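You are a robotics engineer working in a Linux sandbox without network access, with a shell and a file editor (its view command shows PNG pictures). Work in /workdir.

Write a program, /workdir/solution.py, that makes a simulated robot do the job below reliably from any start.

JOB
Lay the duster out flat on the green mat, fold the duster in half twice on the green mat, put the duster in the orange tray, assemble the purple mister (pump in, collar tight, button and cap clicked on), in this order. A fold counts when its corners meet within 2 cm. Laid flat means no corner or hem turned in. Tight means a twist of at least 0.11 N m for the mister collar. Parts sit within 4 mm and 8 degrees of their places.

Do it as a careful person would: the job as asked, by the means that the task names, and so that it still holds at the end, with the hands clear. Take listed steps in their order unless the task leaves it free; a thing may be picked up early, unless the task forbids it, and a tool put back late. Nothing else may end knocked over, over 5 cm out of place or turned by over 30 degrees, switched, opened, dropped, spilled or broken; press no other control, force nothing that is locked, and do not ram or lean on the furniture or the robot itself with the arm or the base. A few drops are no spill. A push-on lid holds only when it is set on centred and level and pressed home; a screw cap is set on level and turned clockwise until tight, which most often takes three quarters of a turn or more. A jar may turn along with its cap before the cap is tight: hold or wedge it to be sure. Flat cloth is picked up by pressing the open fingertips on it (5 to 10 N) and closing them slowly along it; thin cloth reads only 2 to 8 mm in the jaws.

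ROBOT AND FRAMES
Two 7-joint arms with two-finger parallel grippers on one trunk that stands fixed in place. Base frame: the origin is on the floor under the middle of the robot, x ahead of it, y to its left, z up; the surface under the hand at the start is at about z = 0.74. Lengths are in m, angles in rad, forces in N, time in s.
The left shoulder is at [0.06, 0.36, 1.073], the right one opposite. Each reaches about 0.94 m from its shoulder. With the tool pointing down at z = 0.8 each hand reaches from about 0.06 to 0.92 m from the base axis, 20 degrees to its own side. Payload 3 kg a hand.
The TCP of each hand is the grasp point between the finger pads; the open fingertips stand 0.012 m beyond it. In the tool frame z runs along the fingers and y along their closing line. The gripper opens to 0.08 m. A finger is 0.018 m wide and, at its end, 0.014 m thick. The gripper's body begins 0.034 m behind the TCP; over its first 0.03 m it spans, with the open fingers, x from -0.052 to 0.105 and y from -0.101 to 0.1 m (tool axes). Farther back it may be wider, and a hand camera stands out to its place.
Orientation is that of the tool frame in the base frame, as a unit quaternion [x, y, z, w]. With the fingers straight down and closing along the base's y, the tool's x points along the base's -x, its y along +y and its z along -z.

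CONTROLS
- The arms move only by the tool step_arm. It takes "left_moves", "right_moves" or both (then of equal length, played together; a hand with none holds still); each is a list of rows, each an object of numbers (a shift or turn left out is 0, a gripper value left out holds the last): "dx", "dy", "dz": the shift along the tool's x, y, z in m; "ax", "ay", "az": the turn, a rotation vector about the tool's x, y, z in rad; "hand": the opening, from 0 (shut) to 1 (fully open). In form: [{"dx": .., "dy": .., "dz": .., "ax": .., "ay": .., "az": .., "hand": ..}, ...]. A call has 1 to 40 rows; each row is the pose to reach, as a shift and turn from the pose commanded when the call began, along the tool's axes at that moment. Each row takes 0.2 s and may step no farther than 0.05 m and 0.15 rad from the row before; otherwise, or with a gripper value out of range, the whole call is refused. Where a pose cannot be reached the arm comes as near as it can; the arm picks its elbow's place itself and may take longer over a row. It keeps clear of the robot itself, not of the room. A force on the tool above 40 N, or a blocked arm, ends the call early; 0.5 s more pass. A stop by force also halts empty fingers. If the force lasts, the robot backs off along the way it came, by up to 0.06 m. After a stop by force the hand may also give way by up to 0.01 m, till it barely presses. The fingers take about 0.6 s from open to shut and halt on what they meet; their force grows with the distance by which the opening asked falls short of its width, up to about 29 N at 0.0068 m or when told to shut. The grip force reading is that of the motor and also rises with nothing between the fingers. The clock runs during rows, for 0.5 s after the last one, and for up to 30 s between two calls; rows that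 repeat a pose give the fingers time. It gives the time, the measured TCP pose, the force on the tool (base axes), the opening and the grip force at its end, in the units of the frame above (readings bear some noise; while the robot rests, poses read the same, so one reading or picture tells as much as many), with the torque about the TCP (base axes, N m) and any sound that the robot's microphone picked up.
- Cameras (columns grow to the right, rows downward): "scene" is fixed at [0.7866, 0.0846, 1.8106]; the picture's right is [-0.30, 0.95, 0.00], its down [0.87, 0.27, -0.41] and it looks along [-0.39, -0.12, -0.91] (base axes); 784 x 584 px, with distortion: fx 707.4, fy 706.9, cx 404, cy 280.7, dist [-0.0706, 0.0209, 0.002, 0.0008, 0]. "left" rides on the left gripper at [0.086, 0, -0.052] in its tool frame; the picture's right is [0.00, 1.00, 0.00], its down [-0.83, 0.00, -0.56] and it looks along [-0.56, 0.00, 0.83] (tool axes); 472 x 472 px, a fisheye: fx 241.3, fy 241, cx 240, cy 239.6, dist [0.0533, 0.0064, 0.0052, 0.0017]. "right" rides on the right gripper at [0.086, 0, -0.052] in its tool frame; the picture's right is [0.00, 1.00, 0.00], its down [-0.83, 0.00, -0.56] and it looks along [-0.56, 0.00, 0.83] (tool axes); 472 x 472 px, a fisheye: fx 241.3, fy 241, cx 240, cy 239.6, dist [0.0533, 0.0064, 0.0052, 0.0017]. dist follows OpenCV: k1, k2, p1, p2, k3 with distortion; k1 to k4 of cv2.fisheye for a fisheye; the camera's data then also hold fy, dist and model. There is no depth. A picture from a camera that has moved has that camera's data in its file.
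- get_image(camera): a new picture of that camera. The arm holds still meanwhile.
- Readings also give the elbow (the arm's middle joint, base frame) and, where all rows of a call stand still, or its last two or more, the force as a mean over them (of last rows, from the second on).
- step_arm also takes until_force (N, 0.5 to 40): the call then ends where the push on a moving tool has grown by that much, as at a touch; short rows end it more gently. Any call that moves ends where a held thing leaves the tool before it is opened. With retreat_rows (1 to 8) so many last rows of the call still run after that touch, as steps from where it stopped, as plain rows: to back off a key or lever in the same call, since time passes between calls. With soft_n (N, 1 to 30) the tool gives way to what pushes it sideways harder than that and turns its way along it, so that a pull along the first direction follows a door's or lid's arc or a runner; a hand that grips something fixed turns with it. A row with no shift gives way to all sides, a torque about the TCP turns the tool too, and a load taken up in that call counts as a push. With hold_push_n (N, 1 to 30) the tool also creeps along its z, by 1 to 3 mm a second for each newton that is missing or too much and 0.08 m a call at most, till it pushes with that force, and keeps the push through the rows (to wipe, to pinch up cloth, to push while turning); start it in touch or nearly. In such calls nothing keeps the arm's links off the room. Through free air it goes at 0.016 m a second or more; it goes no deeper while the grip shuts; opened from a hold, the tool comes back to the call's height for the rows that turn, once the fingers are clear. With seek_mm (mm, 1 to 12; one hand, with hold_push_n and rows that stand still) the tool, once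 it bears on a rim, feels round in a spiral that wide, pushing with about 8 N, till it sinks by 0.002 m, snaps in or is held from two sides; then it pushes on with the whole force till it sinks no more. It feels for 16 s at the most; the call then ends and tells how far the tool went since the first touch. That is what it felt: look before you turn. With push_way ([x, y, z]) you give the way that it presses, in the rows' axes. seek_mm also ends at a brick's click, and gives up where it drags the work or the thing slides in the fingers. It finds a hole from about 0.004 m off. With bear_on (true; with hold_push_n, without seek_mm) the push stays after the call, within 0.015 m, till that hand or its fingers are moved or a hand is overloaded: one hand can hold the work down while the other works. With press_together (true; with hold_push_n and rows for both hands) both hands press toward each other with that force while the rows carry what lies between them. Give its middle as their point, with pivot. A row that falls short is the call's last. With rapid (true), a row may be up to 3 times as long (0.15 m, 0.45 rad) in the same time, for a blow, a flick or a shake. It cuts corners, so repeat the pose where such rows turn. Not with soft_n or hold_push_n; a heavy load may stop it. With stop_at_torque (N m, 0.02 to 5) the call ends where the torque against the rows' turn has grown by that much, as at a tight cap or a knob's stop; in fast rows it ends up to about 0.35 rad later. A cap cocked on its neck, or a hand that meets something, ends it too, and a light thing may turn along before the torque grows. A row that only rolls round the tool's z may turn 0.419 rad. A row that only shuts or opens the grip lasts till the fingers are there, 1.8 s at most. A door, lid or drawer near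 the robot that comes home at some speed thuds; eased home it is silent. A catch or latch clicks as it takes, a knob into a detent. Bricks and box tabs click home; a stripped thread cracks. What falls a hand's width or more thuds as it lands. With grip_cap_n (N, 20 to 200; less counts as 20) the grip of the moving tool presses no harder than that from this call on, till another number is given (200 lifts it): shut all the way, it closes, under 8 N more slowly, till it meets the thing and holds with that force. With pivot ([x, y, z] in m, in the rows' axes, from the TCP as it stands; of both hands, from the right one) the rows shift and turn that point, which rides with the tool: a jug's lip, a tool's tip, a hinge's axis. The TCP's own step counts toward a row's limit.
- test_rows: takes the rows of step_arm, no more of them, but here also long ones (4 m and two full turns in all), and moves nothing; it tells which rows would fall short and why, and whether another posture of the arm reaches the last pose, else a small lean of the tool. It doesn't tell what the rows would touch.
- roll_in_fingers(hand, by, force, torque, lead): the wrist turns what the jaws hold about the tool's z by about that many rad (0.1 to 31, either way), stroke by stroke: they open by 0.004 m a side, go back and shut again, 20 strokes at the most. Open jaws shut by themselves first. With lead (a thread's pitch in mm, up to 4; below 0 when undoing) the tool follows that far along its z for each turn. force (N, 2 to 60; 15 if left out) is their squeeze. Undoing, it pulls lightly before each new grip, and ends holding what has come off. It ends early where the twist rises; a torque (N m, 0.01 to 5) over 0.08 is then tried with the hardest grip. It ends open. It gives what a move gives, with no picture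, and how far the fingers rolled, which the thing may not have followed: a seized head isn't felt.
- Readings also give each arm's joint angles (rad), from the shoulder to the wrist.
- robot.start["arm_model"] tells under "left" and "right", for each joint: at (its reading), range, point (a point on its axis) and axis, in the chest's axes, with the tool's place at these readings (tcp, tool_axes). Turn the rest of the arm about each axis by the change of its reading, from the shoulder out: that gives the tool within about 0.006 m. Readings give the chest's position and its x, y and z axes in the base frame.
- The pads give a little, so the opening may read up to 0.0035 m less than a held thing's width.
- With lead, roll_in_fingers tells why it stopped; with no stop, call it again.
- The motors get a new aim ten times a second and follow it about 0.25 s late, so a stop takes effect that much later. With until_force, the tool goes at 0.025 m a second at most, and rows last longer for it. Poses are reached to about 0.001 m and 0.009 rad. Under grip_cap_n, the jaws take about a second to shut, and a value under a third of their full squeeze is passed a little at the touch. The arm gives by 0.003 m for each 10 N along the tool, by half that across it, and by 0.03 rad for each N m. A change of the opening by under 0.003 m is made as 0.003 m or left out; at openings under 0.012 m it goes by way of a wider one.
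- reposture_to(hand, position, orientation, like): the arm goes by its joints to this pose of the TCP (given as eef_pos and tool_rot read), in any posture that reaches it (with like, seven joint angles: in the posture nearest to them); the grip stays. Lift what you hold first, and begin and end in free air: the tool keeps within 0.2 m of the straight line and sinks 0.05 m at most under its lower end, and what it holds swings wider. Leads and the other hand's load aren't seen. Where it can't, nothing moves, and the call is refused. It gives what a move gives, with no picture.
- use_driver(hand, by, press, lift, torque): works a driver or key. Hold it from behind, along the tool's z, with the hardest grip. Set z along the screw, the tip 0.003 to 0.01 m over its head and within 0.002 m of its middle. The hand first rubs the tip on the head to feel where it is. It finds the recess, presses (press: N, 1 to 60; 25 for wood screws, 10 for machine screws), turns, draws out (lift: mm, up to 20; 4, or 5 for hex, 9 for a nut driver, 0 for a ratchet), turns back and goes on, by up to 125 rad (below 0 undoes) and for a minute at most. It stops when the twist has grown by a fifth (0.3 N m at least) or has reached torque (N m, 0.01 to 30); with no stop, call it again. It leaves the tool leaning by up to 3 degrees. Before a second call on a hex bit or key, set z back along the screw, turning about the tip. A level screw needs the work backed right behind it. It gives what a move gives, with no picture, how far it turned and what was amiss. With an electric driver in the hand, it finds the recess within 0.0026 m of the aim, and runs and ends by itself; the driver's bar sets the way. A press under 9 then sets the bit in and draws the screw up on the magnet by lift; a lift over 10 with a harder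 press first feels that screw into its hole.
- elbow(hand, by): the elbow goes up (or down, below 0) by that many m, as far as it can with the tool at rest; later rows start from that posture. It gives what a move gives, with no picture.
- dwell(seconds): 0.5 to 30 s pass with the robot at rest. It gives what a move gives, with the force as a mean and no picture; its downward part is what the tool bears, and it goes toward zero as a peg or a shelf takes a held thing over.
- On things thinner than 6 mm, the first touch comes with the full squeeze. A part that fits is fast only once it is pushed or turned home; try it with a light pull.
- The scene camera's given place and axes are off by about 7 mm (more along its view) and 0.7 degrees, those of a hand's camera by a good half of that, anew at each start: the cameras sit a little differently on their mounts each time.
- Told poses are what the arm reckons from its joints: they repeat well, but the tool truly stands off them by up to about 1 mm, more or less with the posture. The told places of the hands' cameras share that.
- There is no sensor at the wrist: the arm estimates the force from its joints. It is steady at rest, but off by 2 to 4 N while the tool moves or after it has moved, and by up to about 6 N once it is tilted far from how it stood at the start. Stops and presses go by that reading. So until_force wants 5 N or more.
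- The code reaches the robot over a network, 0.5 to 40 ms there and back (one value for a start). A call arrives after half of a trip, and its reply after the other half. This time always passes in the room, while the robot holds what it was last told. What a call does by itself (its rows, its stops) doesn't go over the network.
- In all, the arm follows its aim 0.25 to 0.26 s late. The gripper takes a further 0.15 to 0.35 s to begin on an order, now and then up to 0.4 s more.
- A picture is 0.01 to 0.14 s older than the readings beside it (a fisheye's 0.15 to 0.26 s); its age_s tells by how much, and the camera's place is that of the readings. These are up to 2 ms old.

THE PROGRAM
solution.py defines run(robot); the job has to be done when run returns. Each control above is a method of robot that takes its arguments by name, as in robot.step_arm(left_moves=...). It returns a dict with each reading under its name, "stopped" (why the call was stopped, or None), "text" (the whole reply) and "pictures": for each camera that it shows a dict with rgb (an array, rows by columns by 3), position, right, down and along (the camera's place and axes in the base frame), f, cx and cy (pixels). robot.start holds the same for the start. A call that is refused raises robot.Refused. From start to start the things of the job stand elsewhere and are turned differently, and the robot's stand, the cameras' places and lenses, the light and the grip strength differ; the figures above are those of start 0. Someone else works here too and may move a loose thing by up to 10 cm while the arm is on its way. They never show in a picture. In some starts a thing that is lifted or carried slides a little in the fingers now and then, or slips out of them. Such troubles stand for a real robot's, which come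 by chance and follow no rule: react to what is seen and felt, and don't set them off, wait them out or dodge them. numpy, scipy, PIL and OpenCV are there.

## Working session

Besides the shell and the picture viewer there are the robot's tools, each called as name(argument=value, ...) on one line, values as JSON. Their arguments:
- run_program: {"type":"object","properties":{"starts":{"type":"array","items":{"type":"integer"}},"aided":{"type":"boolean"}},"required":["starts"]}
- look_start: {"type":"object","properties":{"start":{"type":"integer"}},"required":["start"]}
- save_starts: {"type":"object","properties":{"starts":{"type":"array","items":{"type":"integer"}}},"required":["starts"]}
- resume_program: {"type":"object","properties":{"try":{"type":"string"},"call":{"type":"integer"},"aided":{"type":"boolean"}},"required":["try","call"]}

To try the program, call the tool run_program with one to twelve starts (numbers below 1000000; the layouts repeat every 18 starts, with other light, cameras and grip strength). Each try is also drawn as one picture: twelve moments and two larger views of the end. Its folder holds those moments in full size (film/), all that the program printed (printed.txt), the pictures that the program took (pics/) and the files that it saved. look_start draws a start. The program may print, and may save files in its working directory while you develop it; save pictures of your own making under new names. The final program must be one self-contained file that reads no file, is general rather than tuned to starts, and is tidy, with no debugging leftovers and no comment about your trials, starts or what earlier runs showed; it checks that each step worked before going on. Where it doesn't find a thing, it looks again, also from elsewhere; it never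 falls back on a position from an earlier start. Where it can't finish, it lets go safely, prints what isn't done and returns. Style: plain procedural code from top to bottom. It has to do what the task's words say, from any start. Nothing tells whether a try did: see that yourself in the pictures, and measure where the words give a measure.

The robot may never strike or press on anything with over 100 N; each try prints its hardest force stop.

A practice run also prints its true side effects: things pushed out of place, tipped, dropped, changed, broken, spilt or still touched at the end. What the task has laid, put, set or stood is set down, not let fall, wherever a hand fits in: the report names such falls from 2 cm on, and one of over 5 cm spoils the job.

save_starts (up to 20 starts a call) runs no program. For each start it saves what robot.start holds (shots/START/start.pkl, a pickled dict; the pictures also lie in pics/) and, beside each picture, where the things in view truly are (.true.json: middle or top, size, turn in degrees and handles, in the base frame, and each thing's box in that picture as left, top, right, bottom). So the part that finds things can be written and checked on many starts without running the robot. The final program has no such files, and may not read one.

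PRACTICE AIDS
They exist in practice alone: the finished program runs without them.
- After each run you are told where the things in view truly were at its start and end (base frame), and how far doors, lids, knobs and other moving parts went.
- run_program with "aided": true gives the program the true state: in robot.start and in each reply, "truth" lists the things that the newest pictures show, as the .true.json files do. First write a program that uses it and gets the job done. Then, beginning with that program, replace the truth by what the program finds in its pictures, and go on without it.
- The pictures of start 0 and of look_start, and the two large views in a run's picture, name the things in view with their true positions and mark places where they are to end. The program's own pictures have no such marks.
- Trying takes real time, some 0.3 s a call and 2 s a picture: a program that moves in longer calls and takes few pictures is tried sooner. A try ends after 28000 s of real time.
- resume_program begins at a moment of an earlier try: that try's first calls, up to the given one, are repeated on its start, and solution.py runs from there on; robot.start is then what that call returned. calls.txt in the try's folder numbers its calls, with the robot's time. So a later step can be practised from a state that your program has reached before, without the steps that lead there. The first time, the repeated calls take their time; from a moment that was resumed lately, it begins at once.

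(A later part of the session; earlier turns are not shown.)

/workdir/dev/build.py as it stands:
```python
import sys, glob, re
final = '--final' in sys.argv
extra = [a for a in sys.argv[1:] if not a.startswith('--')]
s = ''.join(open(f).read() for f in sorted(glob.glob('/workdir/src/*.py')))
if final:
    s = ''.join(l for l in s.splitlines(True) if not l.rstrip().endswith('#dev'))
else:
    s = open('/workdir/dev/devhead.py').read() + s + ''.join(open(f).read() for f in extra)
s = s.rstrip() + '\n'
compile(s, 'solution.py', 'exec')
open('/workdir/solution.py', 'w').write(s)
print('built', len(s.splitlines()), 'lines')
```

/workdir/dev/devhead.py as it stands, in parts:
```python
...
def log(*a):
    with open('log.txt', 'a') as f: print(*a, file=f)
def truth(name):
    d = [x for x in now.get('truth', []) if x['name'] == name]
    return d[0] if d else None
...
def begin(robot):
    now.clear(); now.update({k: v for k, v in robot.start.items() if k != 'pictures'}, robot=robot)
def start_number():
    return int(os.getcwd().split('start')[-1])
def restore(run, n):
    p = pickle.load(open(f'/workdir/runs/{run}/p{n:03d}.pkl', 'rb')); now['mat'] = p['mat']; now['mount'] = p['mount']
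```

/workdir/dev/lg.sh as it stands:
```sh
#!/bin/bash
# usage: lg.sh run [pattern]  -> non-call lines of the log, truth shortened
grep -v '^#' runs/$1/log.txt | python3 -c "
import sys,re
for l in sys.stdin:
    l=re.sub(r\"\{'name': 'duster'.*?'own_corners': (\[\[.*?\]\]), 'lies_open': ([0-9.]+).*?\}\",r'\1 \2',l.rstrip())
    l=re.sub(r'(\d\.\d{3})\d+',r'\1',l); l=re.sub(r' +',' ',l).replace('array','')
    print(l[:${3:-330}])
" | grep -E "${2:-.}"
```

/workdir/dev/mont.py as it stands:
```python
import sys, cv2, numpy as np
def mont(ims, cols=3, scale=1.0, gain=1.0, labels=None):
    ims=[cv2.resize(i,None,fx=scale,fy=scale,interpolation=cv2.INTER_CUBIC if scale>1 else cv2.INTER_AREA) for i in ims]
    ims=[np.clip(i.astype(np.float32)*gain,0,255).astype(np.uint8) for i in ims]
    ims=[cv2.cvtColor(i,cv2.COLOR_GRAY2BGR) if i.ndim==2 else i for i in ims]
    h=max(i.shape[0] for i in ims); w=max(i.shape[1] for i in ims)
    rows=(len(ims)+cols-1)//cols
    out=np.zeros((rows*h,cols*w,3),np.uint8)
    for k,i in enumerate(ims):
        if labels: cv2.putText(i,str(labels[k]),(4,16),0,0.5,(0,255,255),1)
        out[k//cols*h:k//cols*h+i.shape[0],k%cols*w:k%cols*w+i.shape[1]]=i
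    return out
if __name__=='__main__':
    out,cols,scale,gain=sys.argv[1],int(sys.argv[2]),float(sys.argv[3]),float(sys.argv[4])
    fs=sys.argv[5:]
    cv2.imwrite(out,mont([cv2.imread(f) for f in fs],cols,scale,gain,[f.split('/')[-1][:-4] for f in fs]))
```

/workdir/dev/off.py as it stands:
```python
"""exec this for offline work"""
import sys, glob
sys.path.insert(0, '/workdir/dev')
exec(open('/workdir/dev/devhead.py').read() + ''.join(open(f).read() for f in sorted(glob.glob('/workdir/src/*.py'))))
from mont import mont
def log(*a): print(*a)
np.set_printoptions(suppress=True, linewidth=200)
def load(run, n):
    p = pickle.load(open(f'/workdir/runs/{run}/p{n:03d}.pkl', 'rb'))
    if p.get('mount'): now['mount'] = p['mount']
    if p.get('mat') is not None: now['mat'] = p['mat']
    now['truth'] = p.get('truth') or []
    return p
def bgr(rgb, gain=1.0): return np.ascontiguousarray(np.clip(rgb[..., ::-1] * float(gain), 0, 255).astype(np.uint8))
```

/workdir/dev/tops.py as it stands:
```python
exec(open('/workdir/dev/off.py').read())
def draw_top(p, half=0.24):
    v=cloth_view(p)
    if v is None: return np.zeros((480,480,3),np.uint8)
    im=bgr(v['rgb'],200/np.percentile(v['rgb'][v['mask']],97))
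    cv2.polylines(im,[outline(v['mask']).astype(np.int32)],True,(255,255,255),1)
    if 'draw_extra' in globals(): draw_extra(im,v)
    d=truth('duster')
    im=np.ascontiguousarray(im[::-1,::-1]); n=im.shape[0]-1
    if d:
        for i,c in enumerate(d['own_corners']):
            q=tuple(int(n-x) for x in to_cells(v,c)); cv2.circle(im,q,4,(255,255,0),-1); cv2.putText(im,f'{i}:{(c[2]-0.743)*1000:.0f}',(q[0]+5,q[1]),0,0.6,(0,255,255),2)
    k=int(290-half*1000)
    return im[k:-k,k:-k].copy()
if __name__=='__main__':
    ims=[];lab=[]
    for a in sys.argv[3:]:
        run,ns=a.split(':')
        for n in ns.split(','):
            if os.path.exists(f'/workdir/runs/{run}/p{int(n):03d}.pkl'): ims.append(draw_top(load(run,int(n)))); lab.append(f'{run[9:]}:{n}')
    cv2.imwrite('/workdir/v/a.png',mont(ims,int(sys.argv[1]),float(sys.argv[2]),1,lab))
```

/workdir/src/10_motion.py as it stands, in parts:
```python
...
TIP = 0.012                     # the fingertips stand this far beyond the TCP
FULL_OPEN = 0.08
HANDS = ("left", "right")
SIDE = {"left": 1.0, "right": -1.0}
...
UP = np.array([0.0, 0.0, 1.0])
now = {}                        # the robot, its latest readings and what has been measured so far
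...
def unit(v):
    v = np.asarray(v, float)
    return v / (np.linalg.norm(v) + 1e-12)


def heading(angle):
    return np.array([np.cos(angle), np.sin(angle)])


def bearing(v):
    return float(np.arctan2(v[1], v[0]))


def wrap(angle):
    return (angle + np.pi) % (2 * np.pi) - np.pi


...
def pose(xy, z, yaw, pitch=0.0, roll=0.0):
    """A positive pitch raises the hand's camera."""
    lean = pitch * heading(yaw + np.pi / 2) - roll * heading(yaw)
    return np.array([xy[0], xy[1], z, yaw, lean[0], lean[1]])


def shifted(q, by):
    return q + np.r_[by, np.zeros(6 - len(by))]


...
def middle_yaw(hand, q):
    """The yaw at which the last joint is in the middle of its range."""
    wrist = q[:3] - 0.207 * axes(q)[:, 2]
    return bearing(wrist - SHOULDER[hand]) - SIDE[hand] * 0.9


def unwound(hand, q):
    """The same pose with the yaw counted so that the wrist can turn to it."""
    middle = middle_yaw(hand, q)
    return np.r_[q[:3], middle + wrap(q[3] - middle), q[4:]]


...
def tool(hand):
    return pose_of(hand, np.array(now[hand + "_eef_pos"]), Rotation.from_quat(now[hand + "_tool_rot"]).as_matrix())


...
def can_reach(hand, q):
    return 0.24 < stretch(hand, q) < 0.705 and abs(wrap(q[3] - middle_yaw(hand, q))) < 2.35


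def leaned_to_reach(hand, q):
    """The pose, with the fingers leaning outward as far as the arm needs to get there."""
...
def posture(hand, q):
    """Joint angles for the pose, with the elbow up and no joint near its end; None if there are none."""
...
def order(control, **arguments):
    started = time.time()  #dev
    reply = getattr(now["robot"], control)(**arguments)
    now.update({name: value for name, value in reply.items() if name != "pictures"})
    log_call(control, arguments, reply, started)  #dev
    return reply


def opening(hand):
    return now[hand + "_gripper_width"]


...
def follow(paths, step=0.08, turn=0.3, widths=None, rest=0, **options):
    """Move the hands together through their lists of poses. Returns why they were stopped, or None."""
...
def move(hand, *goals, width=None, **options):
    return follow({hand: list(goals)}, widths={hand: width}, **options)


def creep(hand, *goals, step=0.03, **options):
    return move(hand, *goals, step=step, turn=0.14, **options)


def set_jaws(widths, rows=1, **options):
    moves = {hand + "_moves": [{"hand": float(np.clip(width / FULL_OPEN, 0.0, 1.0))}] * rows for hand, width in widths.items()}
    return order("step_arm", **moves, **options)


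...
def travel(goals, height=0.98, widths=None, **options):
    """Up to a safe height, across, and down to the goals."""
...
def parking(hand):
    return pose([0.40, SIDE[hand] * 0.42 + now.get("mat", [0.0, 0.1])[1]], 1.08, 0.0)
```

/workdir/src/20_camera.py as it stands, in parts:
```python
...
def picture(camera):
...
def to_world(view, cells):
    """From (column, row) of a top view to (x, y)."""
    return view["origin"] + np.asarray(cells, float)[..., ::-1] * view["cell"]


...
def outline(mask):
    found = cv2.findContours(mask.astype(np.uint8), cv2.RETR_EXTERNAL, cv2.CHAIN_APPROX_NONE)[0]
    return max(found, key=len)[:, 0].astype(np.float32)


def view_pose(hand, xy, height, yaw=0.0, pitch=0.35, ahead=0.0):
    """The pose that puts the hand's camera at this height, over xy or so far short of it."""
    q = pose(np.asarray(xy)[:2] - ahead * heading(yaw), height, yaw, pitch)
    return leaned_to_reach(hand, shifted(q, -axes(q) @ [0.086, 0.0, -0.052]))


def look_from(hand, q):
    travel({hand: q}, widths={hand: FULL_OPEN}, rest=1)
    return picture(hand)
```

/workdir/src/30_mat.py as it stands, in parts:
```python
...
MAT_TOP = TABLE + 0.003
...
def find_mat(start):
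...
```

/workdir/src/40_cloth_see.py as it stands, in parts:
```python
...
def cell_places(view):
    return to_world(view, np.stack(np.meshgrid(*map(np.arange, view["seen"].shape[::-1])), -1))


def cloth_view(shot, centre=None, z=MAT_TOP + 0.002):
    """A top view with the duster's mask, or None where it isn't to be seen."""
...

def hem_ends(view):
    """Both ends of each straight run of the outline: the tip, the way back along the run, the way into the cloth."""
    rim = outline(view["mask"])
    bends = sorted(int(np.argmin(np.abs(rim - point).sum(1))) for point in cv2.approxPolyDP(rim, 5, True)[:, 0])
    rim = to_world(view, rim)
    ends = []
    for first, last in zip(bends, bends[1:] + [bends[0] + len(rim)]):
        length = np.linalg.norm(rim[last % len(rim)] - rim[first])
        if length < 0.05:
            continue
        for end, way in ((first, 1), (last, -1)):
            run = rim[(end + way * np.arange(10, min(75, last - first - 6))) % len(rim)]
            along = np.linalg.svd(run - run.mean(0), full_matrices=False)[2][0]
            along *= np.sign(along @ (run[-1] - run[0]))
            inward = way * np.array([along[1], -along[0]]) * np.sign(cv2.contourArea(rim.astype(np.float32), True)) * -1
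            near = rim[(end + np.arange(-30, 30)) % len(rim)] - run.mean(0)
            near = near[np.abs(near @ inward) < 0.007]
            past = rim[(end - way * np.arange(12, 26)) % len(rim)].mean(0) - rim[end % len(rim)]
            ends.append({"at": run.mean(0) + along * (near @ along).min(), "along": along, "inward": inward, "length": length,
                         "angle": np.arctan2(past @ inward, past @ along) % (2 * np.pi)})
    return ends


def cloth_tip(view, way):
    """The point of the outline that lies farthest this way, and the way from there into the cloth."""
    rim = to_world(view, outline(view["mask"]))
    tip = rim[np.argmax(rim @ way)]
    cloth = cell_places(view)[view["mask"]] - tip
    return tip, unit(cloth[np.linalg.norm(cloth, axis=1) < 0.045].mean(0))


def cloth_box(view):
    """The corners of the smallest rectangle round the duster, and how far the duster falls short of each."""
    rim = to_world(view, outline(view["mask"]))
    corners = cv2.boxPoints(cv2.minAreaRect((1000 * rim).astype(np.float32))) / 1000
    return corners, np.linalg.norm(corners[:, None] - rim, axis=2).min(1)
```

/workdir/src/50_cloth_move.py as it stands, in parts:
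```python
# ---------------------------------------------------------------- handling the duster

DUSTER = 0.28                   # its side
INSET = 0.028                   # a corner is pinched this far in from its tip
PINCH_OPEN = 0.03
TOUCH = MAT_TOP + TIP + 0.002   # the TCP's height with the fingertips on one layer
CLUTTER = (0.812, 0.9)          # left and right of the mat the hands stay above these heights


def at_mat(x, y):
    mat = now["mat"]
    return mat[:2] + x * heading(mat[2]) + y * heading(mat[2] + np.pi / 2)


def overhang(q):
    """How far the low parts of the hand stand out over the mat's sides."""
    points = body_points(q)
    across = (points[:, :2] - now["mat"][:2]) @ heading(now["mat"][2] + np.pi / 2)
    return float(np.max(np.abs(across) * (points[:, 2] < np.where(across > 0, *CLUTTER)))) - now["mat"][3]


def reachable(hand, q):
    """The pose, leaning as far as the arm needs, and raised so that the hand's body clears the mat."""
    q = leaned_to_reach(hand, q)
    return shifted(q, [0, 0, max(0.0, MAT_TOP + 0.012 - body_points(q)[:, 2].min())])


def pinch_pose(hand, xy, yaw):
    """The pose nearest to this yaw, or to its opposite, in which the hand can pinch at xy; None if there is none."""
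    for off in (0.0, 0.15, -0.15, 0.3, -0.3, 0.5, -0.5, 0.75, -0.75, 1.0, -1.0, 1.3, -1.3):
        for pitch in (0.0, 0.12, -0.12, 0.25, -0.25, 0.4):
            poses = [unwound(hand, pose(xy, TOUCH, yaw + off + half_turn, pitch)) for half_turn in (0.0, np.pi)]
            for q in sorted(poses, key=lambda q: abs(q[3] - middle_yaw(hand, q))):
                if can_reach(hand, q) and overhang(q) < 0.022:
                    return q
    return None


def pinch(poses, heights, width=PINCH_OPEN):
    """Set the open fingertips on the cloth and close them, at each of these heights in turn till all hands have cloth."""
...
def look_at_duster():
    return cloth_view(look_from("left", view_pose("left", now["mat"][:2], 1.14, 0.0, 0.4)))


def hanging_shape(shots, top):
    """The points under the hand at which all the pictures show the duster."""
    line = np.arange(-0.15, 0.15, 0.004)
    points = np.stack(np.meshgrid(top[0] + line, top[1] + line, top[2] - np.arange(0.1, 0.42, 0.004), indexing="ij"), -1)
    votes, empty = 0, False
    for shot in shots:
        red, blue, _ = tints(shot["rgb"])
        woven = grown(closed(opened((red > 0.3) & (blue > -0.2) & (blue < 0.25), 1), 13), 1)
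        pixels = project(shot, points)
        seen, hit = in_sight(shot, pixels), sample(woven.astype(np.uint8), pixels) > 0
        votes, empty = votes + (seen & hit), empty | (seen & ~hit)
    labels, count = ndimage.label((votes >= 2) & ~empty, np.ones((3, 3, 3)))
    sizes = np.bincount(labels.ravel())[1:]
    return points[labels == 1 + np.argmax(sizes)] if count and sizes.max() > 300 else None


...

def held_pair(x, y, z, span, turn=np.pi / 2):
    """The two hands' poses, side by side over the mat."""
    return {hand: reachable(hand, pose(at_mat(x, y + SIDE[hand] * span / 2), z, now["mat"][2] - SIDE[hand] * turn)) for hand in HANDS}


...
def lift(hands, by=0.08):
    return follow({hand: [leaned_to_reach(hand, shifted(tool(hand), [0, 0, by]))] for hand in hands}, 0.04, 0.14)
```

```bash
cd /workdir && python3 - <<'E'
import cv2,sys
sys.path.insert(0,'dev')
from mont import mont
ims=[cv2.imread(f'shots/{k}/pics/000_scene.png') for k in (1,3,5,8,11,16)]
cv2.imwrite('v/a.png',mont(ims,3,0.6,1,[str(k) for k in (1,3,5,8,11,16)]))
E
```

```text
(no output)
```

View /workdir/v/a.png

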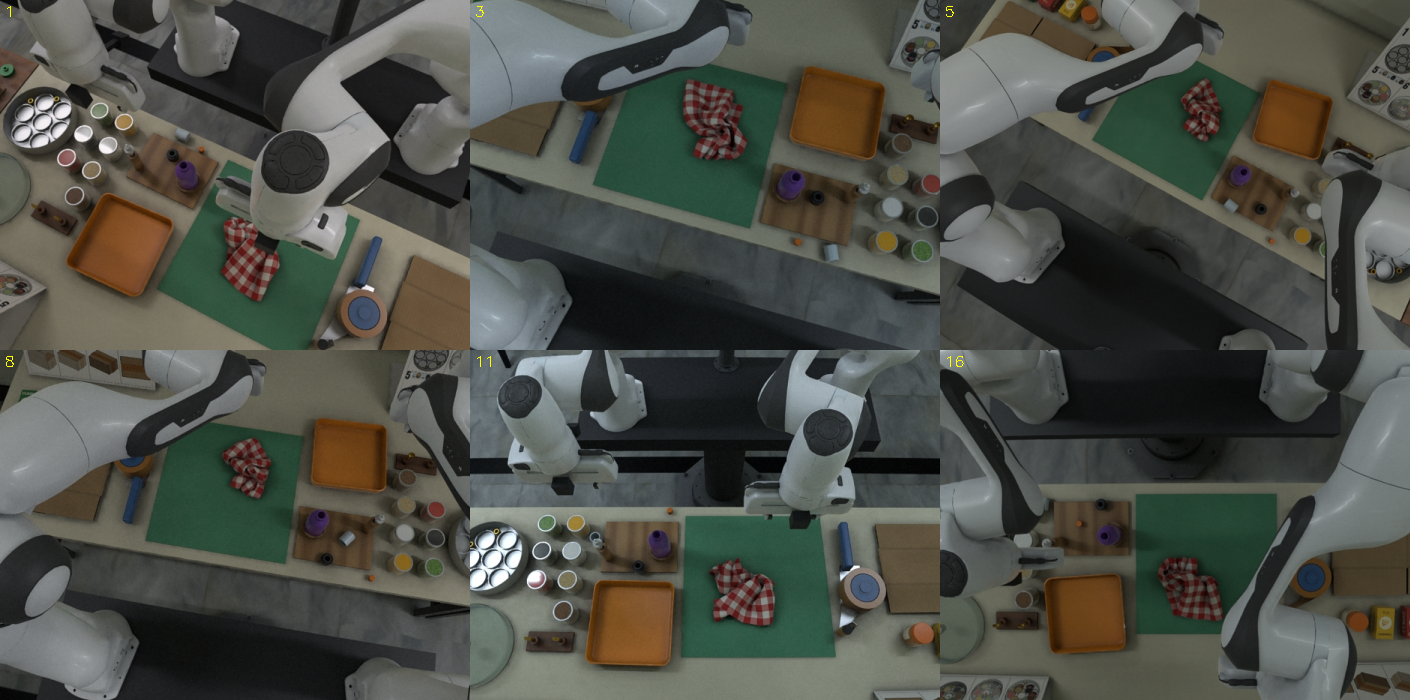

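```bash
cd /workdir && sed -i 's/^DUSTER = 0.28 /DUSTER = 0.30 /' src/50_cloth_move.py
cat > dev/e12.py <<'E'
def corners(): return np.array(truth('duster')['own_corners'])
def show(tag):
    travel({'right':parking('right')})
    v=look_at_duster()
    log('LOOK',now['npic'],tag,'call',now['calls'],v['mask'].sum(),truth('duster'))
    return v
def unpinch(hands,width):
    follow({h:[np.r_[tool(h)[:2],TOUCH+0.004,tool(h)[3:]],np.r_[tool(h)[:2],TOUCH-0.001,tool(h)[3:]]] for h in hands},0.02,0.14)
    moves={h+'_moves':[{'hand':w/FULL_OPEN} for w in np.linspace(0.012,width,4)] for h in hands}
    order('step_arm',**moves)
    log('OPENED',truth('duster'))
    lift(hands,0.05)
def untuck(hand,p,out,h=0.085,back=0.07,extra=0.015,width=0.04):
    q=pinch_pose(hand,p,bearing(out))
    ok=pinch({hand:q},(-0.001,-0.003),width)
    o=np.r_[out,0]
    creep(hand,shifted(q,UP*h+0.01*o),rest=2)
    log('UP',truth('duster')); picture('left' if hand=='right' else 'right')
    creep(hand,shifted(q,UP*h*0.6-0.5*back*o),shifted(q,UP*0.02-back*o),step=0.02)
    log('IN',truth('duster')); picture('left' if hand=='right' else 'right')
    creep(hand,shifted(q,UP*0.012+extra*o),step=0.02)
    log('OUT',truth('duster')); picture('left' if hand=='right' else 'right')
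    unpinch([hand],width+0.004)
def run(robot):
    begin(robot); restore('015_start10',16)
    c=corners()[:,:2]
    out=unit((c[0]+c[1]-c[2]-c[3]))
    p=(c[2]+c[3])/2+0.225*out
    untuck('right',p,out)
    show('hem')
E
python3 dev/build.py dev/e12.py
```

```text
built 746 lines
```

resume_program(try="015_start10", call=116, aided=true)

```text
start 10: the program ran to its end; ended at 195 s after 21 calls; force stops 0; side effects: none; picture: runs/016_start10/film.png
truly, at the start (base frame, m): duster middle [0.635, 0.169, 0.762], its own corners [[0.618, 0.105, 0.744], [0.552, 0.165, 0.764], [0.706, 0.226, 0.744], [0.696, 0.092, 0.744]], 24% lying open; green mat top [0.625, 0.168, 0.743], turned 90.0 degrees; duster tray top [0.742, -0.175, 0.744], turned -91.0 degrees; mister pump middle [0.559, -0.235, 0.817], turned -90.0 degrees; mister collar middle [0.459, -0.232, 0.76], turned 168.0 degrees; spray button middle [0.49, -0.187, 0.756], turned 165.0 degrees; mister cap middle [0.458, -0.07, 0.762], turned -25.0 degrees; coriander pot middle [0.635, -0.325, 0.767], turned 90.0 degrees; salt pot middle [0.555, -0.325, 0.767], turned 90.0 degrees; chilli pot middle [0.635, -0.407, 0.767], turned 90.0 degrees; pepper pot middle [0.555, -0.407, 0.767], turned 90.0 degrees; cumin pot middle [0.715, -0.325, 0.767], turned 90.0 degrees; turmeric pot middle [0.475, -0.325, 0.767], turned 90.0 degrees; cardamom pot middle [0.475, -0.407, 0.767], turned 90.0 degrees; spice spoon middle [0.786, -0.33, 0.779], turned -90.0 degrees; spice spoon middle [0.786, -0.4, 0.779], turned -90.0 degrees
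truly, at the end (base frame, m): duster middle [0.584, 0.131, 0.752], its own corners [[0.665, 0.015, 0.744], [0.52, 0.053, 0.75], [0.464, 0.286, 0.75], [0.731, 0.22, 0.744]], 63% lying open; green mat top [0.625, 0.168, 0.743], turned 90.0 degrees; duster tray top [0.742, -0.175, 0.744], turned -91.0 degrees; mister pump middle [0.559, -0.235, 0.817], turned -90.0 degrees; mister collar middle [0.459, -0.232, 0.76], turned 168.0 degrees; spray button middle [0.49, -0.187, 0.756], turned 165.0 degrees; mister cap middle [0.458, -0.07, 0.762], turned -25.0 degrees; turmeric pot middle [0.475, -0.325, 0.767], turned 90.0 degrees; mister bottle middle [0.54, -0.088, 0.81], turned -90.0 degrees; cardamom pot middle [0.475, -0.407, 0.767], turned 90.0 degrees; salt pot middle [0.555, -0.325, 0.767], turned 90.0 degrees; mister board middle [0.525, -0.15, 0.786], turned -90.0 degrees; pepper pot middle [0.555, -0.407, 0.767], turned 90.0 degrees; blue tape gun middle [0.618, 0.434, 0.769], turned 0.0 degrees; coriander pot middle [0.635, -0.325, 0.767], turned 90.0 degrees; chilli pot middle [0.635, -0.407, 0.767], turned 90.0 degrees
truly, parts that move: brown carton back bottom flap turns from 90 (shut) to 0 (open) degrees: 0 at the start, 0 to 0 on the way, 0 at the end; brown carton right bottom flap turns from 90 (shut) to 0 (open) degrees: -0 at the start, -0 to -0 on the way, -0 at the end; brown carton back wall turns from 90 (shut) to 0 (open) degrees: 178 at the start, 178 to 178 on the way, 178 at the end; brown carton right wall turns from 90 (shut) to 0 (open) degrees: 2 at the start, 2 to 2 on the way, 2 at the end; brown carton front bottom flap turns from 90 (shut) to 0 (open) degrees: 0 at the start, 0 to 0 on the way, 0 at the end; brown carton left bottom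 flap turns from 90 (shut) to 0 (open) degrees: 0 at the start, 0 to 0 on the way, 0 at the end; brown carton back top flap turns from 90 (shut) to 0 (open) degrees: 0 at the start, 0 to 0 on the way, 0 at the end
```

```bash
cd /workdir; r=$(ls runs | tail -1); dev/lg.sh $r; python3 dev/tops.py 4 0.7 $r:1,2,3,4
```

```text
REFUSED right [0.604 0.062 0.98 1.605 0. 0. ] [ 0.66 0.51 0. 1.59 -0. 1.04 -0.94] it found no way there; nothing moved
NO POSTURE right [0.604 0.062 0.98 1.605 0. 0. ] [ 6.591e-01 5.106e-01 1.042e-03 1.586e+00
 -4.446e-04 1.044e+00 -9.442e-01]
PINCH -0.001 [('right', np.float64(0.757), 0.002, 4.4)]
UP [[0.661, 0.003, 0.744], [0.515, 0.052, 0.744], [0.464, 0.287, 0.749], [0.731, 0.22, 0.744]] 0.62
IN [[0.662, 0.033, 0.755], [0.522, 0.054, 0.744], [0.464, 0.286, 0.75], [0.731, 0.22, 0.744]] 0.56
OUT [[0.665, 0.02, 0.744], [0.522, 0.054, 0.744], [0.464, 0.286, 0.75], [0.731, 0.22, 0.744]] 0.61
OPENED [[0.665, 0.02, 0.744], [0.521, 0.053, 0.749], [0.464, 0.286, 0.75], [0.731, 0.22, 0.744]] 0.63
LOOK 4 hem call 20 59339 [[0.665, 0.015, 0.744], [0.52, 0.053, 0.75], [0.464, 0.286, 0.75], [0.731, 0.22, 0.744]] 0.63
```

View /workdir/v/a.png

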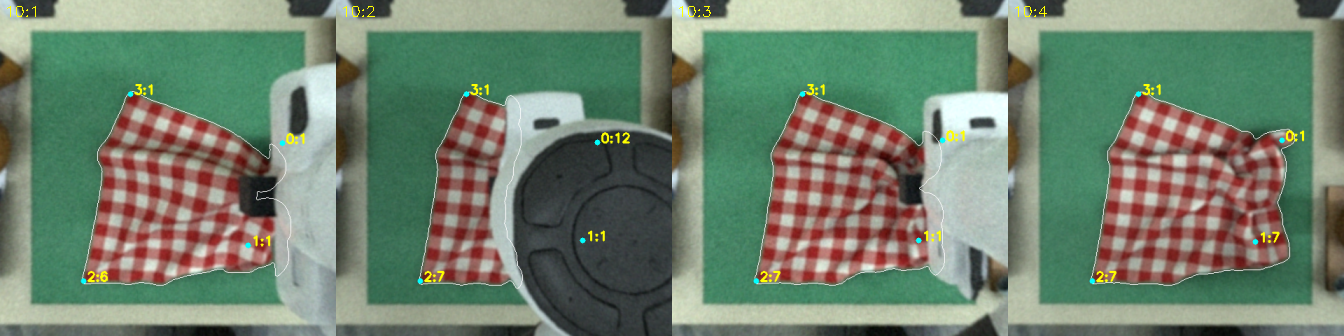

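```bash
cd /workdir
python3 - <<'E'
s=open('src/40_cloth_see.py').read()
a=s.index('def hem_ends'); b=s.index('def cloth_tip'); c=s.index('def cloth_box')
s=s[:a]+'''def cloth_tip(view, way):
    """The point of the outline that lies farthest this way, the way from there into the cloth, and the tip's angle."""
    rim = to_world(view, outline(view["mask"]))
    tip = rim[np.argmax(rim @ heading(way))]
    cloth = cell_places(view)[view["mask"]] - tip
    ring = cloth[np.abs(np.linalg.norm(cloth, axis=1) - 0.045) < 0.01]
    return tip, unit(ring.mean(0)), len(ring) * view["cell"] ** 2 / (0.045 * 0.02)


def cloth_corners(view, way=0.0):
    """The duster's four corners, facing about this way: near left, near right, far right, far left."""
    box = cv2.boxPoints(cv2.minAreaRect((1000 * to_world(view, outline(view["mask"]))).astype(np.float32)))
    way += wrap(4 * (bearing(box[1] - box[0]) - way)) / 4
    return [cloth_tip(view, way + (0.75 + 0.5 * k) * np.pi) for k in range(4)]


def side_lengths(corners):
    """Near, right, far and left."""
    tips = np.array([corner[0] for corner in corners])
    return np.linalg.norm(tips - np.roll(tips, -1, 0), axis=1)


def cloth_area(view):
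    return view["mask"].sum() * view["cell"] ** 2


'''
open('src/40_cloth_see.py','w').write(s)
s=open('src/50_cloth_move.py').read()
hang=s[s.index('def hanging_shape'):s.index('def held_pair')]
head='''# ---------------------------------------------------------------- handling the duster

DUSTER = 0.30                   # its side
INSET = 0.038                   # a corner is pinched this far in from its tip
PINCH_OPEN = 0.038
TOUCH = MAT_TOP + TIP + 0.002   # the TCP's height with the fingertips on one layer
LIGHT = (0.002, 0.0, -0.002, -0.003)
FIRM = (-0.003, -0.0035, -0.004)
CLUTTER = (0.812, 0.9)          # left and right of the mat the hands stay above these heights


'''
mid=s[s.index('def at_mat'):s.index('def pinch_pose')]
new='''def pinch_pose(hand, xy, yaw, pitches=(0.0, 0.12, -0.12, 0.25, -0.25, 0.4), either_way=False):
    """The pose nearest to this yaw in which the hand can pinch at xy; None if there is none."""
    for off in (0.0, 0.15, -0.15, 0.3, -0.3, 0.5, -0.5, 0.75, -0.75, 1.0, -1.0, 1.3, -1.3):
        for pitch in pitches:
            poses = [unwound(hand, pose(xy, TOUCH, yaw + off + more, pitch)) for more in (0.0, np.pi)[:1 + either_way]]
            for q in sorted(poses, key=lambda q: abs(q[3] - middle_yaw(hand, q))):
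                if can_reach(hand, q) and overhang(q) < 0.022:
                    return q
    return None


def holding(hands, least=0.0009):
    return all(least < opening(hand) < 0.02 for hand in hands)


def pinch(poses, heights, width=PINCH_OPEN, least=0.0017, slack=0.0):
    """Set the open fingertips on the cloth and close them, at each of these heights in turn till all hands have cloth."""
    if any(q is None for q in poses.values()):
        return False
    if travel({hand: shifted(q, [0, 0, 0.04]) for hand, q in poses.items()}, widths=dict.fromkeys(poses, width), rest=1):
        return False
    middle = np.mean([q[:3] for q in poses.values()], 0)
    empty = list(poses)
    for number, height in enumerate(heights):
        if number:
            set_jaws(dict.fromkeys(empty, width))
        else:
            follow({hand: [shifted(poses[hand], [0, 0, 0.012])] for hand in empty}, 0.03, 0.14)
        drawn = {hand: shifted(q, slack * unit(middle - q[:3])) for hand, q in poses.items()}
        follow({hand: [shifted((drawn if number else poses)[hand], [0, 0, height]), shifted(drawn[hand], [0, 0, height])]
                for hand in empty}, 0.005, 0.14)
        if set_jaws(dict.fromkeys(empty, 0.0))["stopped"]:
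            set_jaws(dict.fromkeys(empty, 0.0))
        log("PINCH", height, [(hand, float(tool(hand)[2].round(4)), opening(hand), now[hand + "_force"][2]) for hand in empty])  #dev
        empty = [hand for hand in poses if not holding([hand], least)]
        if not empty:
            break
    return holding(poses)


def lift(hands, by=0.08):
    return follow({hand: [leaned_to_reach(hand, shifted(tool(hand), [0, 0, by]))] for hand in hands}, 0.04, 0.14)


def let_go(hands, width=0.04):
    set_jaws(dict.fromkeys(hands, width))
    lift(hands)


def look_at_duster():
    travel({"right": parking("right")})
    return cloth_view(look_from("left", view_pose("left", now["mat"][:2], 1.14, 0.0, 0.4)))


'''
tail='''def held_pair(middle, way, z, span, turn=np.pi / 2, pitch=0.0):
    """The two hands' poses, side by side and facing this way."""
    return {hand: reachable(hand, pose(middle + SIDE[hand] * span / 2 * heading(way + np.pi / 2), z, way - SIDE[hand] * turn, pitch))
            for hand in HANDS}


def move_pair(steps, *limits, **options):
    return follow({hand: [unwound(hand, step[hand]) for step in steps] for hand in HANDS}, *limits, **options)


def laying_arc(start, end, high, low):
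    """Places and heights along which hanging cloth is drawn onto a top, its lower end first and always a little taut."""
    return [(start + (end - start) * share, low + (high - low) * (1 - share ** 1.5)) for share in np.linspace(0.0, 1.0, 12)]


def lay_down(start, end, way, high, low, span, turn=np.pi / 2, pitch=0.0):
    """Both hands hang the duster up and draw it onto the mat. Tells whether they still hold it."""
    arc = [held_pair(middle, way, z, span, turn, pitch) for middle, z in laying_arc(start, end, high, low)]
    ready = [held_pair(middle, way, high + 0.04, span, turn, pitch) for middle in ((2 * start + end) / 3, start)]
    stop = move_pair(ready + arc[:1], 0.05, 0.2, rest=2)
    log("READY", stop, opening("left"), opening("right"), truth("duster"))  #dev
    if stop or not holding(HANDS):
        return False
    stop = move_pair(arc[1:], 0.045, 0.14)
    log("LAID", stop, opening("left"), opening("right"), truth("duster"))  #dev
    return not stop and holding(HANDS)


def give_up_grips():
    """Lower whatever the hands hold onto the middle of the mat, and let go."""
    for hand in ("right", "left"):
        if holding([hand]) and not (hand == "right" and holding(["left"])):
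            other = "left" if hand == "right" else "right"
            travel({other: parking(other)}, 1.08)
            yaw = -SIDE[hand] * 1.2
            move(hand, *(reachable(hand, pose(at_mat(x, 0.0), z, yaw)) for x, z in ((0.06, 1.17), (0.04, 1.0), (-0.08, 0.8))), step=0.05)
        let_go([hand])


def take_any_edge(view, attempt):
    depth = ndimage.distance_transform_edt(view["mask"]) * view["cell"]
    places = cell_places(view)
    middle, ring = places[view["mask"]].mean(0), places[np.abs(depth - 0.024) < 0.001]
    spot = ring[np.argmax((ring - middle) @ heading((2.2, 1.0, 3.3, 0.2)[attempt % 4]))]
    return pinch({"left": pinch_pose("left", spot, bearing(middle - spot), either_way=True)}, LIGHT, 0.03)


def take_second_corner():
    """Laid down by both hands, the duster is a triangle. Its tip is the corner next to the right hand's."""
    span = np.clip(np.linalg.norm(tool("left")[:3] - tool("right")[:3]), 0.22, 0.3)
    side = span / 2 - 0.11
    move_pair([held_pair(at_mat(-0.02, side), 0.0, 1.15, span)], 0.05, 0.2)
    if not lay_down(at_mat(0.14, side), at_mat(-0.14, side), 0.0, 1.01, 0.8, span):
        return False
    set_jaws({"left": 0.04})
    follow({"left": [shifted(tool("left"), [0, 0, 0.1])], "right": [pose(at_mat(-0.14, -0.11), 0.815, np.pi / 2, 0.0, 0.0) + [0, 0, 0, 0, 0.1, -0.35]]}, 0.04, 0.14)
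    view = cloth_view(look_from("left", view_pose("left", at_mat(0.0, 0.09), 1.14, -0.3, 0.4)))
    if view is None:
        return False
    tips = [cloth_tip(view, way) for way in (0.0, 0.35, 0.7)]
    tip, inward, angle = next((tip for tip in tips if np.linalg.norm(tip[0] - tool("right")[:2]) > 0.2), tips[-1])
    log("APEX", now["npic"], tip, inward, angle, np.linalg.norm(tip - tool("right")[:2]), truth("duster"))  #dev
    return pinch({"left": pinch_pose("left", tip + INSET * inward, bearing(inward))}, LIGHT) and not lift(HANDS, 0.1)


def take_third_corner():
    """The corner that hangs under the left hand is laid out smooth, and the right hand takes that one instead."""
    way = np.pi / 4
    if not lay_down(at_mat(-0.115, -0.06), at_mat(0.015, 0.07), way, 1.03, 0.89, 0.22, 2.2):
        return False
    set_jaws({"right": 0.04})
    follow({"left": [pose(at_mat(-0.035, 0.2), 0.86, -np.pi / 2), pose(at_mat(-0.035, 0.235), 0.835, -np.pi / 2, -0.1)],
            "right": [reachable("right", shifted(tool("right"), [0, 0, 0.06])), reachable("right", pose(at_mat(0.05, -0.1), 0.98, 2.2))]}, 0.03, 0.14)
    view = cloth_view(look_from("right", view_pose("right", at_mat(-0.12, 0.02), 1.03, 1.2, 0.3, 0.13)))
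    if view is None:
        return False
    tip, inward, angle = cloth_tip(view, np.pi + 0.15)
    log("THIRD", now["npic"], tip - now["mat"][:2], inward, angle, np.linalg.norm(tip - tool("left")[:2]), truth("duster"))  #dev
    creep("left", shifted(tool("left"), 0.03 * unit(np.r_[tip, MAT_TOP] - tool("left")[:3])))
    return pinch({"right": pinch_pose("right", tip + INSET * inward, bearing(inward))}, FIRM) and not lift(HANDS, 0.1)


def take_near_corners(corners):
    poses = {hand: pinch_pose(hand, tip + INSET * inward, bearing(inward)) for hand, (tip, inward, _) in zip(HANDS, corners)}
    return pinch(poses, FIRM, slack=0.014) and not lift(HANDS, 0.1)


def spread_out():
    """Held by two neighbouring corners, the duster is drawn onto the mat, and the pinched corners are smoothed out."""
    end, span, turn = at_mat(-0.135, 0.012), 0.225, np.pi / 4
    if not lay_down(at_mat(0.2, 0.012), end, 0.0, 1.03, TOUCH + 0.006, span, turn):
        return False
    move_pair([held_pair(end, 0.0, TOUCH - 0.001, span, turn)], 0.004, 0.14)
    set_jaws(dict.fromkeys(HANDS, PINCH_OPEN))
    log("OPENED", truth("duster"))  #dev
    move_pair([held_pair(end - 0.004 * heading(0.0), 0.0, z, span + 0.036, turn) for z in (TOUCH - 0.001, TOUCH + 0.012)], 0.005, 0.14)
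    lift(HANDS)
    return True


def fold_up(corners, middle, way, pitches, width, least, layers):
    """Both hands lift the middle line, so that the halves hang together, and lay them down drawing backward from this way."""
    tips = np.array([corner[0] for corner in corners])
    ends = {"left": (tips[0] + tips[3]) / 2, "right": (tips[1] + tips[2]) / 2}
    across = unit(ends["left"] - ends["right"])
    poses = {hand: pinch_pose(hand, ends[hand] - SIDE[hand] * 0.017 * across, bearing(-SIDE[hand] * across), pitches) for hand in HANDS}
    log("FOLD", poses)  #dev
    if not pinch(poses, FIRM, width, least):
        return False
    log("GRIPPED", truth("duster"))  #dev
    span = np.linalg.norm((poses["left"] - poses["right"])[:2])
    hang = MAT_TOP + TIP + (DUSTER - width) / 2
    end, low = middle - (DUSTER / 4 - width / 2) * heading(way), TOUCH + 0.002 * layers + 0.002
    if lift(HANDS, hang - TOUCH + 0.03) or not lay_down(end + 0.18 * heading(way), end, way, hang + 0.008, low, span, pitch=pitches[0]):
        return False
    set_jaws(dict.fromkeys(HANDS, 0.03))
    if now.get("sweep"):
        move_pair([held_pair(end - 0.03 * heading(way), way, low, span, pitch=pitches[0])], 0.015, 0.14)
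    lift(HANDS)
    return True


'''
open('src/50_cloth_move.py','w').write(head+mid+new+hang+tail)
E
cat > dev/e13.py <<'E'
def show(tag,way=0.0):
    v=look_at_duster()
    c=cloth_corners(v,way)
    log('LOOK',now['npic'],tag,'call',now['calls'],'t',now['time'],round(cloth_area(v)/0.09,3),side_lengths(c),np.round([x[2] for x in c],2),truth('duster'))
    return v,c
def to_tray(c):
    tips=np.array([x[0] for x in c]); edge=(tips[2]+tips[3])/2; inward=unit(tips.mean(0)-edge)
    travel({'left':parking('left')})
    w=0.045
    q=pinch_pose('right',edge+now['bite']*inward,bearing(inward)+np.pi/2-np.pi/2,either_way=True)
    log('CARRY',q)
    if not pinch({'right':q},(0.0,-0.002),w,0.003): return
    side=np.sign(heading(q[3])@inward)   # +1: the pad lies toward the yaw, away from the camera
    lift(['right'],0.2); log('LIFTED',opening('right'),truth('duster'))
def run(robot):
    begin(robot); k=start_number(); now['sweep']=k%2
    find_mat(robot.start)
    passes=0
    for attempt in range(4):
        v,c=show('flat?')
        s=side_lengths(c)
        if s.min()>0.288 and cloth_area(v)>0.94*0.09: break
        if attempt==3: return
        if s[0]>0.29 and cloth_area(v)>0.75*0.09 and all(abs(x[2]-1.6)<0.4 for x in c[:2]) and passes<1:
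            passes+=1; ok=take_near_corners(c); log('PAIR',ok)
        else:
            passes=0
            for f in (lambda:take_any_edge(v,attempt),take_lowest_corner,take_second_corner,take_third_corner):
                ok=f()
                if not ok: log('MISS',f.__name__); break
        if not(ok and spread_out()): give_up_grips()
    if not fold_up(c,at_mat(0.0,0.01),np.pi/4,(0.12,0.25,0.0),0.04,0.0017,2):
        log('MISS fold1'); give_up_grips(); show('f1fail'); return
    v,c=show('fold1',-np.pi/4)
    if not fold_up(c,at_mat(0.0,0.0),-np.pi/4,(-0.3,-0.2),0.05,0.003,4):
        log('MISS fold2'); give_up_grips(); show('f2fail'); return
    v,c=show('fold2',-np.pi/4)
E
python3 - <<'E'
exec(open('/workdir/dev/off.py').read())
p=load('015_start10',16); st=pickle.load(open('shots/10/start.pkl','rb')); now.update({k:v for k,v in st.items() if k!='pictures'})
for r,n in (('015_start10',15),('015_start10',16),('015_start14',15),('015_start3',21)):
    v=cloth_view(load(r,n)); c=cloth_corners(v); print(side_lengths(c),[round(x[2],2) for x in c],cloth_area(v)/.09)
for m in ((0.675,0.168),(0.575,0.218),(0.575,0.018),(0.475,0.068)):
    now['mat']=np.array([*m,0,0.195]); print(m)
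    for tag,P in (('half0',held_pair(at_mat(-0.115,-0.06),np.pi/4,1.03,0.22,2.2)),('half1',held_pair(at_mat(0.015,0.07),np.pi/4,0.89,0.22,2.2)),('fin0',held_pair(at_mat(0.2,0.012),0,1.03,0.225,np.pi/4)),('fin1',held_pair(at_mat(-0.139,0.012),0,TOUCH,0.261,np.pi/4)),
       ('f1a',held_pair(at_mat(0.088,0.098),np.pi/4,0.89,0.27,pitch=0.12)),('f1b',held_pair(at_mat(-0.06,-0.05),np.pi/4,0.763,0.27,pitch=0.12)),('f2a',held_pair(at_mat(0.09,-0.09),-np.pi/4,0.89,0.12,pitch=-0.3)),('f2b',held_pair(at_mat(-0.04,0.04),-np.pi/4,0.765,0.12,pitch=-0.3))):
        print(' ',tag,[(h[0],np.round(np.linalg.norm(q[4:]),2).item(),round(q[2],3).item(),round(overhang(q),3),posture(h,q) is not None) for h,q in P.items()])
    print('  B',pinch_pose('right',at_mat(-0.135,0.05),0.0),'D',pinch_pose('left',at_mat(0.04,0.07),np.pi))
E
```

```text
[0.27184003 0.20547749 0.25395472 0.30379763] [1.64, 2.01, 0.85, 1.73] 0.7665333333333333
[0.28627609 0.22947767 0.27439023 0.30067258] [1.43, 1.48, 1.4, 1.73] 0.8200555555555555
[0.28079352 0.29264654 0.27706497 0.24100207] [1.91, 1.65, 1.77, 1.98] 0.8934444444444444
[0.27648689 0.25804845 0.26500189 0.29433314] [1.6, 1.76, 1.67, 1.7] 0.8301333333333334
(0.675, 0.168)
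  half0 [('l', 0.0, 1.03, np.float64(-0.195), True), ('r', 0.0, 1.03, np.float64(-0.195), True)]
  half1 [('l', 0.0, 0.89, np.float64(-0.195), True), ('r', 0.62, 0.89, np.float64(-0.072), True)]
  fin0 [('l', 0.28, 1.03, np.float64(-0.195), True), ('r', 1.08, 1.03, np.float64(-0.195), True)]
  fin1 [('l', 0.0, 0.757, np.float64(0.036), True), ('r', 0.0, 0.757, np.float64(0.018), True)]
  f1a [('l', 0.12, 0.89, np.float64(-0.195), True), ('r', 1.11, 0.89, np.float64(-0.082), False)]
  f1b [('l', 0.12, 0.763, np.float64(-0.066), True), ('r', 0.12, 0.763, np.float64(0.039), True)]
  f2a [('l', 0.27, 0.89, np.float64(-0.195), True), ('r', 0.3, 0.89, np.float64(0.032), True)]
  f2b [('l', 0.3, 0.765, np.float64(-0.011), True), ('r', 0.3, 0.765, np.float64(-0.077), True)]
  B [0.54  0.218 0.757 0.    0.    0.   ] D [ 0.715       0.238       0.757      -3.14159265  0.         -0.        ]
(0.575, 0.218)
  half0 [('l', 0.0, 1.03, np.float64(-0.195), True), ('r', 0.0, 1.03, np.float64(-0.195), True)]
  half1 [('l', 0.0, 0.89, np.float64(-0.195), True), ('r', 0.3, 0.89, np.float64(-0.081), True)]
  fin0 [('l', 0.0, 1.03, np.float64(-0.195), True), ('r', 0.52, 1.03, np.float64(-0.195), True)]
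  fin1 [('l', 0.0, 0.757, np.float64(0.036), True), ('r', 0.0, 0.757, np.float64(0.018), True)]
  f1a [('l', 0.12, 0.89, np.float64(-0.195), True), ('r', 1.1, 0.89, np.float64(-0.079), True)]
  f1b [('l', 0.12, 0.763, np.float64(-0.066), True), ('r', 0.12, 0.763, np.float64(0.039), True)]
  f2a [('l', 0.3, 0.89, np.float64(-0.195), True), ('r', 0.3, 0.89, np.float64(0.032), True)]
  f2b [('l', 0.3, 0.765, np.float64(-0.011), True), ('r', 0.3, 0.765, np.float64(-0.077), True)]
  B [0.44  0.268 0.757 0.    0.    0.   ] D [ 0.615       0.288       0.757      -3.14159265  0.         -0.        ]
(0.575, 0.018)
  half0 [('l', 0.0, 1.03, np.float64(-0.195), True), ('r', 0.0, 1.03, np.float64(-0.195), True)]
  half1 [('l', 0.0, 0.89, np.float64(-0.195), True), ('r', 0.0, 0.89, np.float64(-0.195), True)]
  fin0 [('l', 0.0, 1.03, np.float64(-0.195), True), ('r', 0.04, 1.03, np.float64(-0.195), True)]
  fin1 [('l', 0.0, 0.757, np.float64(0.036), True), ('r', 0.0, 0.757, np.float64(0.018), True)]
  f1a [('l', 0.12, 0.89, np.float64(-0.195), True), ('r', 0.15, 0.89, np.float64(-0.195), True)]
  f1b [('l', 0.12, 0.763, np.float64(-0.066), True), ('r', 0.12, 0.763, np.float64(0.039), True)]
  f2a [('l', 0.3, 0.89, np.float64(-0.195), True), ('r', 0.3, 0.89, np.float64(0.032), True)]
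  f2b [('l', 0.3, 0.765, np.float64(-0.011), True), ('r', 0.3, 0.765, np.float64(-0.077), True)]
  B [0.44  0.068 0.757 0.    0.    0.   ] D [ 0.615       0.088       0.757      -3.14159265  0.         -0.        ]
(0.475, 0.068)
  half0 [('l', 0.0, 1.03, np.float64(-0.195), True), ('r', 0.0, 1.03, np.float64(-0.195), True)]
  half1 [('l', 0.0, 0.89, np.float64(-0.195), True), ('r', 0.0, 0.89, np.float64(-0.195), True)]
  fin0 [('l', 0.0, 1.03, np.float64(-0.195), True), ('r', 0.0, 1.03, np.float64(-0.195), True)]
  fin1 [('l', 0.0, 0.757, np.float64(0.036), True), ('r', 0.0, 0.757, np.float64(0.018), True)]
  f1a [('l', 0.12, 0.89, np.float64(-0.195), True), ('r', 0.12, 0.89, np.float64(-0.195), True)]
  f1b [('l', 0.12, 0.763, np.float64(-0.066), True), ('r', 0.12, 0.763, np.float64(0.039), True)]
  f2a [('l', 0.3, 0.89, np.float64(-0.195), True), ('r', 0.3, 0.89, np.float64(0.032), True)]
  f2b [('l', 0.3, 0.765, np.float64(-0.011), True), ('r', 0.3, 0.765, np.float64(-0.077), True)]
  B [0.34  0.118 0.757 0.    0.    0.   ] D [ 0.515       0.138       0.757      -3.14159265  0.         -0.        ]
```

```bash
cd /workdir && python3 - <<'E'
s=open('src/50_cloth_move.py').read()
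s=s.replace("if not lay_down(at_mat(0.2, 0.012), end,","if not lay_down(at_mat(min(0.2, 0.845 - now[\"mat\"][0]), 0.012), end,")
s=s.replace("end + 0.18 * heading(way)","end + 0.165 * heading(way)")
open('src/50_cloth_move.py','w').write(s)
s=open('dev/e13.py').read()
a=s.index('def to_tray'); b=s.index('def run')
s=s[:a]+'''def to_tray(c,k):
    tips=np.array([x[0] for x in c]); edge=(tips[0]+tips[1])/2; inward=unit(tips.mean(0)-edge)
    travel({'left':parking('left')})
    if k%4<2: q=pinch_pose('right',edge+0.012*inward,bearing(inward)-np.pi/2,(0.0,0.15,0.3,0.45)); hs=(0.003,0.0)
    else: q=pinch_pose('right',edge+0.016*inward,bearing(inward)+np.pi,(0.0,0.15,0.3)); hs=(0.0,-0.002)
    log('CARRY',q)
    if not pinch({'right':q},hs,0.05,0.003): return
    lift(['right'],0.2); log('LIFTED',opening('right'),truth('duster'))
    t=now['tray']; way=wrap(4*np.radians(t['yaw']))/4; c=np.array(t['top'][:2]); y=heading(way+np.pi/2)
    yaw=q[3]+wrap(way-np.pi/2-bearing(inward))
    arc=[reachable('right',pose(m,z,yaw)) for m,z in laying_arc(c-0.085*y,c+0.056*y,0.895,0.768)]
    move('right',leaned_to_reach('right',shifted(pose(c-0.085*y,0.895,yaw),[0,0,0.07])),step=0.04)
    creep('right',arc[0],rest=2); log('OVER',opening('right'),truth('duster'))
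    creep('right',*arc[1:])
    set_jaws({'right':0.025}); lift(['right'],0.1)
    look_from('right',view_pose('right',c,1.05,np.pi,0.4))
    log('TRAY',now['npic'],truth('duster'))
'''+s[b:]
s=s.replace("now['sweep']=k%2","now['sweep']=k%2; now['tray']=truth('duster tray')").replace("at_mat(0.0,0.01),np.pi/4","at_mat(-0.025,-0.005),np.pi/4")
s+="    to_tray(c,k)\n"
open('dev/e13.py','w').write(s)
E
python3 dev/build.py dev/e13.py; python3 - <<'E'
import pickle
for k in range(18):
    import json
    d=json.load(open(f'/workdir/shots/{k}/pics/000_scene.true.json'))
    t=d if isinstance(d,list) else d.get('things',d)
    g={x['name']:x for x in t}
    print(k,g['green mat']['top'][:2],g.get('duster tray',{}).get('top'),end=' | ')
E
free -m
```

```text
built 859 lines
0 [0.525, 0.068] [0.64, -0.265, 0.744] | 1 [0.525, 0.068] [0.663, -0.26, 0.744] | 2 [0.575, 0.118] [0.727, -0.222, 0.744] | 3 [0.525, 0.118] [0.664, -0.215, 0.744] | 4 [0.525, 0.168] [0.637, -0.164, 0.744] | 5 [0.575, 0.168] [0.732, -0.153, 0.744] | 6 [0.475, 0.068] [0.623, -0.262, 0.744] | 7 [0.525, 0.218] [0.679, -0.107, 0.744] | 8 [0.525, 0.118] [0.671, -0.213, 0.744] | 9 [0.625, 0.118] [0.766, -0.209, 0.744] | 10 [0.625, 0.168] [0.742, -0.175, 0.744] | 11 [0.625, 0.068] [0.736, -0.254, 0.744] | 12 [0.575, 0.168] [0.755, -0.164, 0.744] | 13 [0.575, 0.218] [0.701, -0.115, 0.744] | 14 [0.675, 0.118] [0.789, -0.217, 0.744] | 15 [0.575, 0.018] [0.685, -0.3, 0.744] | 16 [0.525, 0.118] [0.657, -0.213, 0.744] | 17 [0.675, 0.168] [0.814, -0.162, 0.744] |                total        used        free      shared  buff/cache   available
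Mem:            3984         302        3599          13         305        3682
Swap:              0           0           0
```

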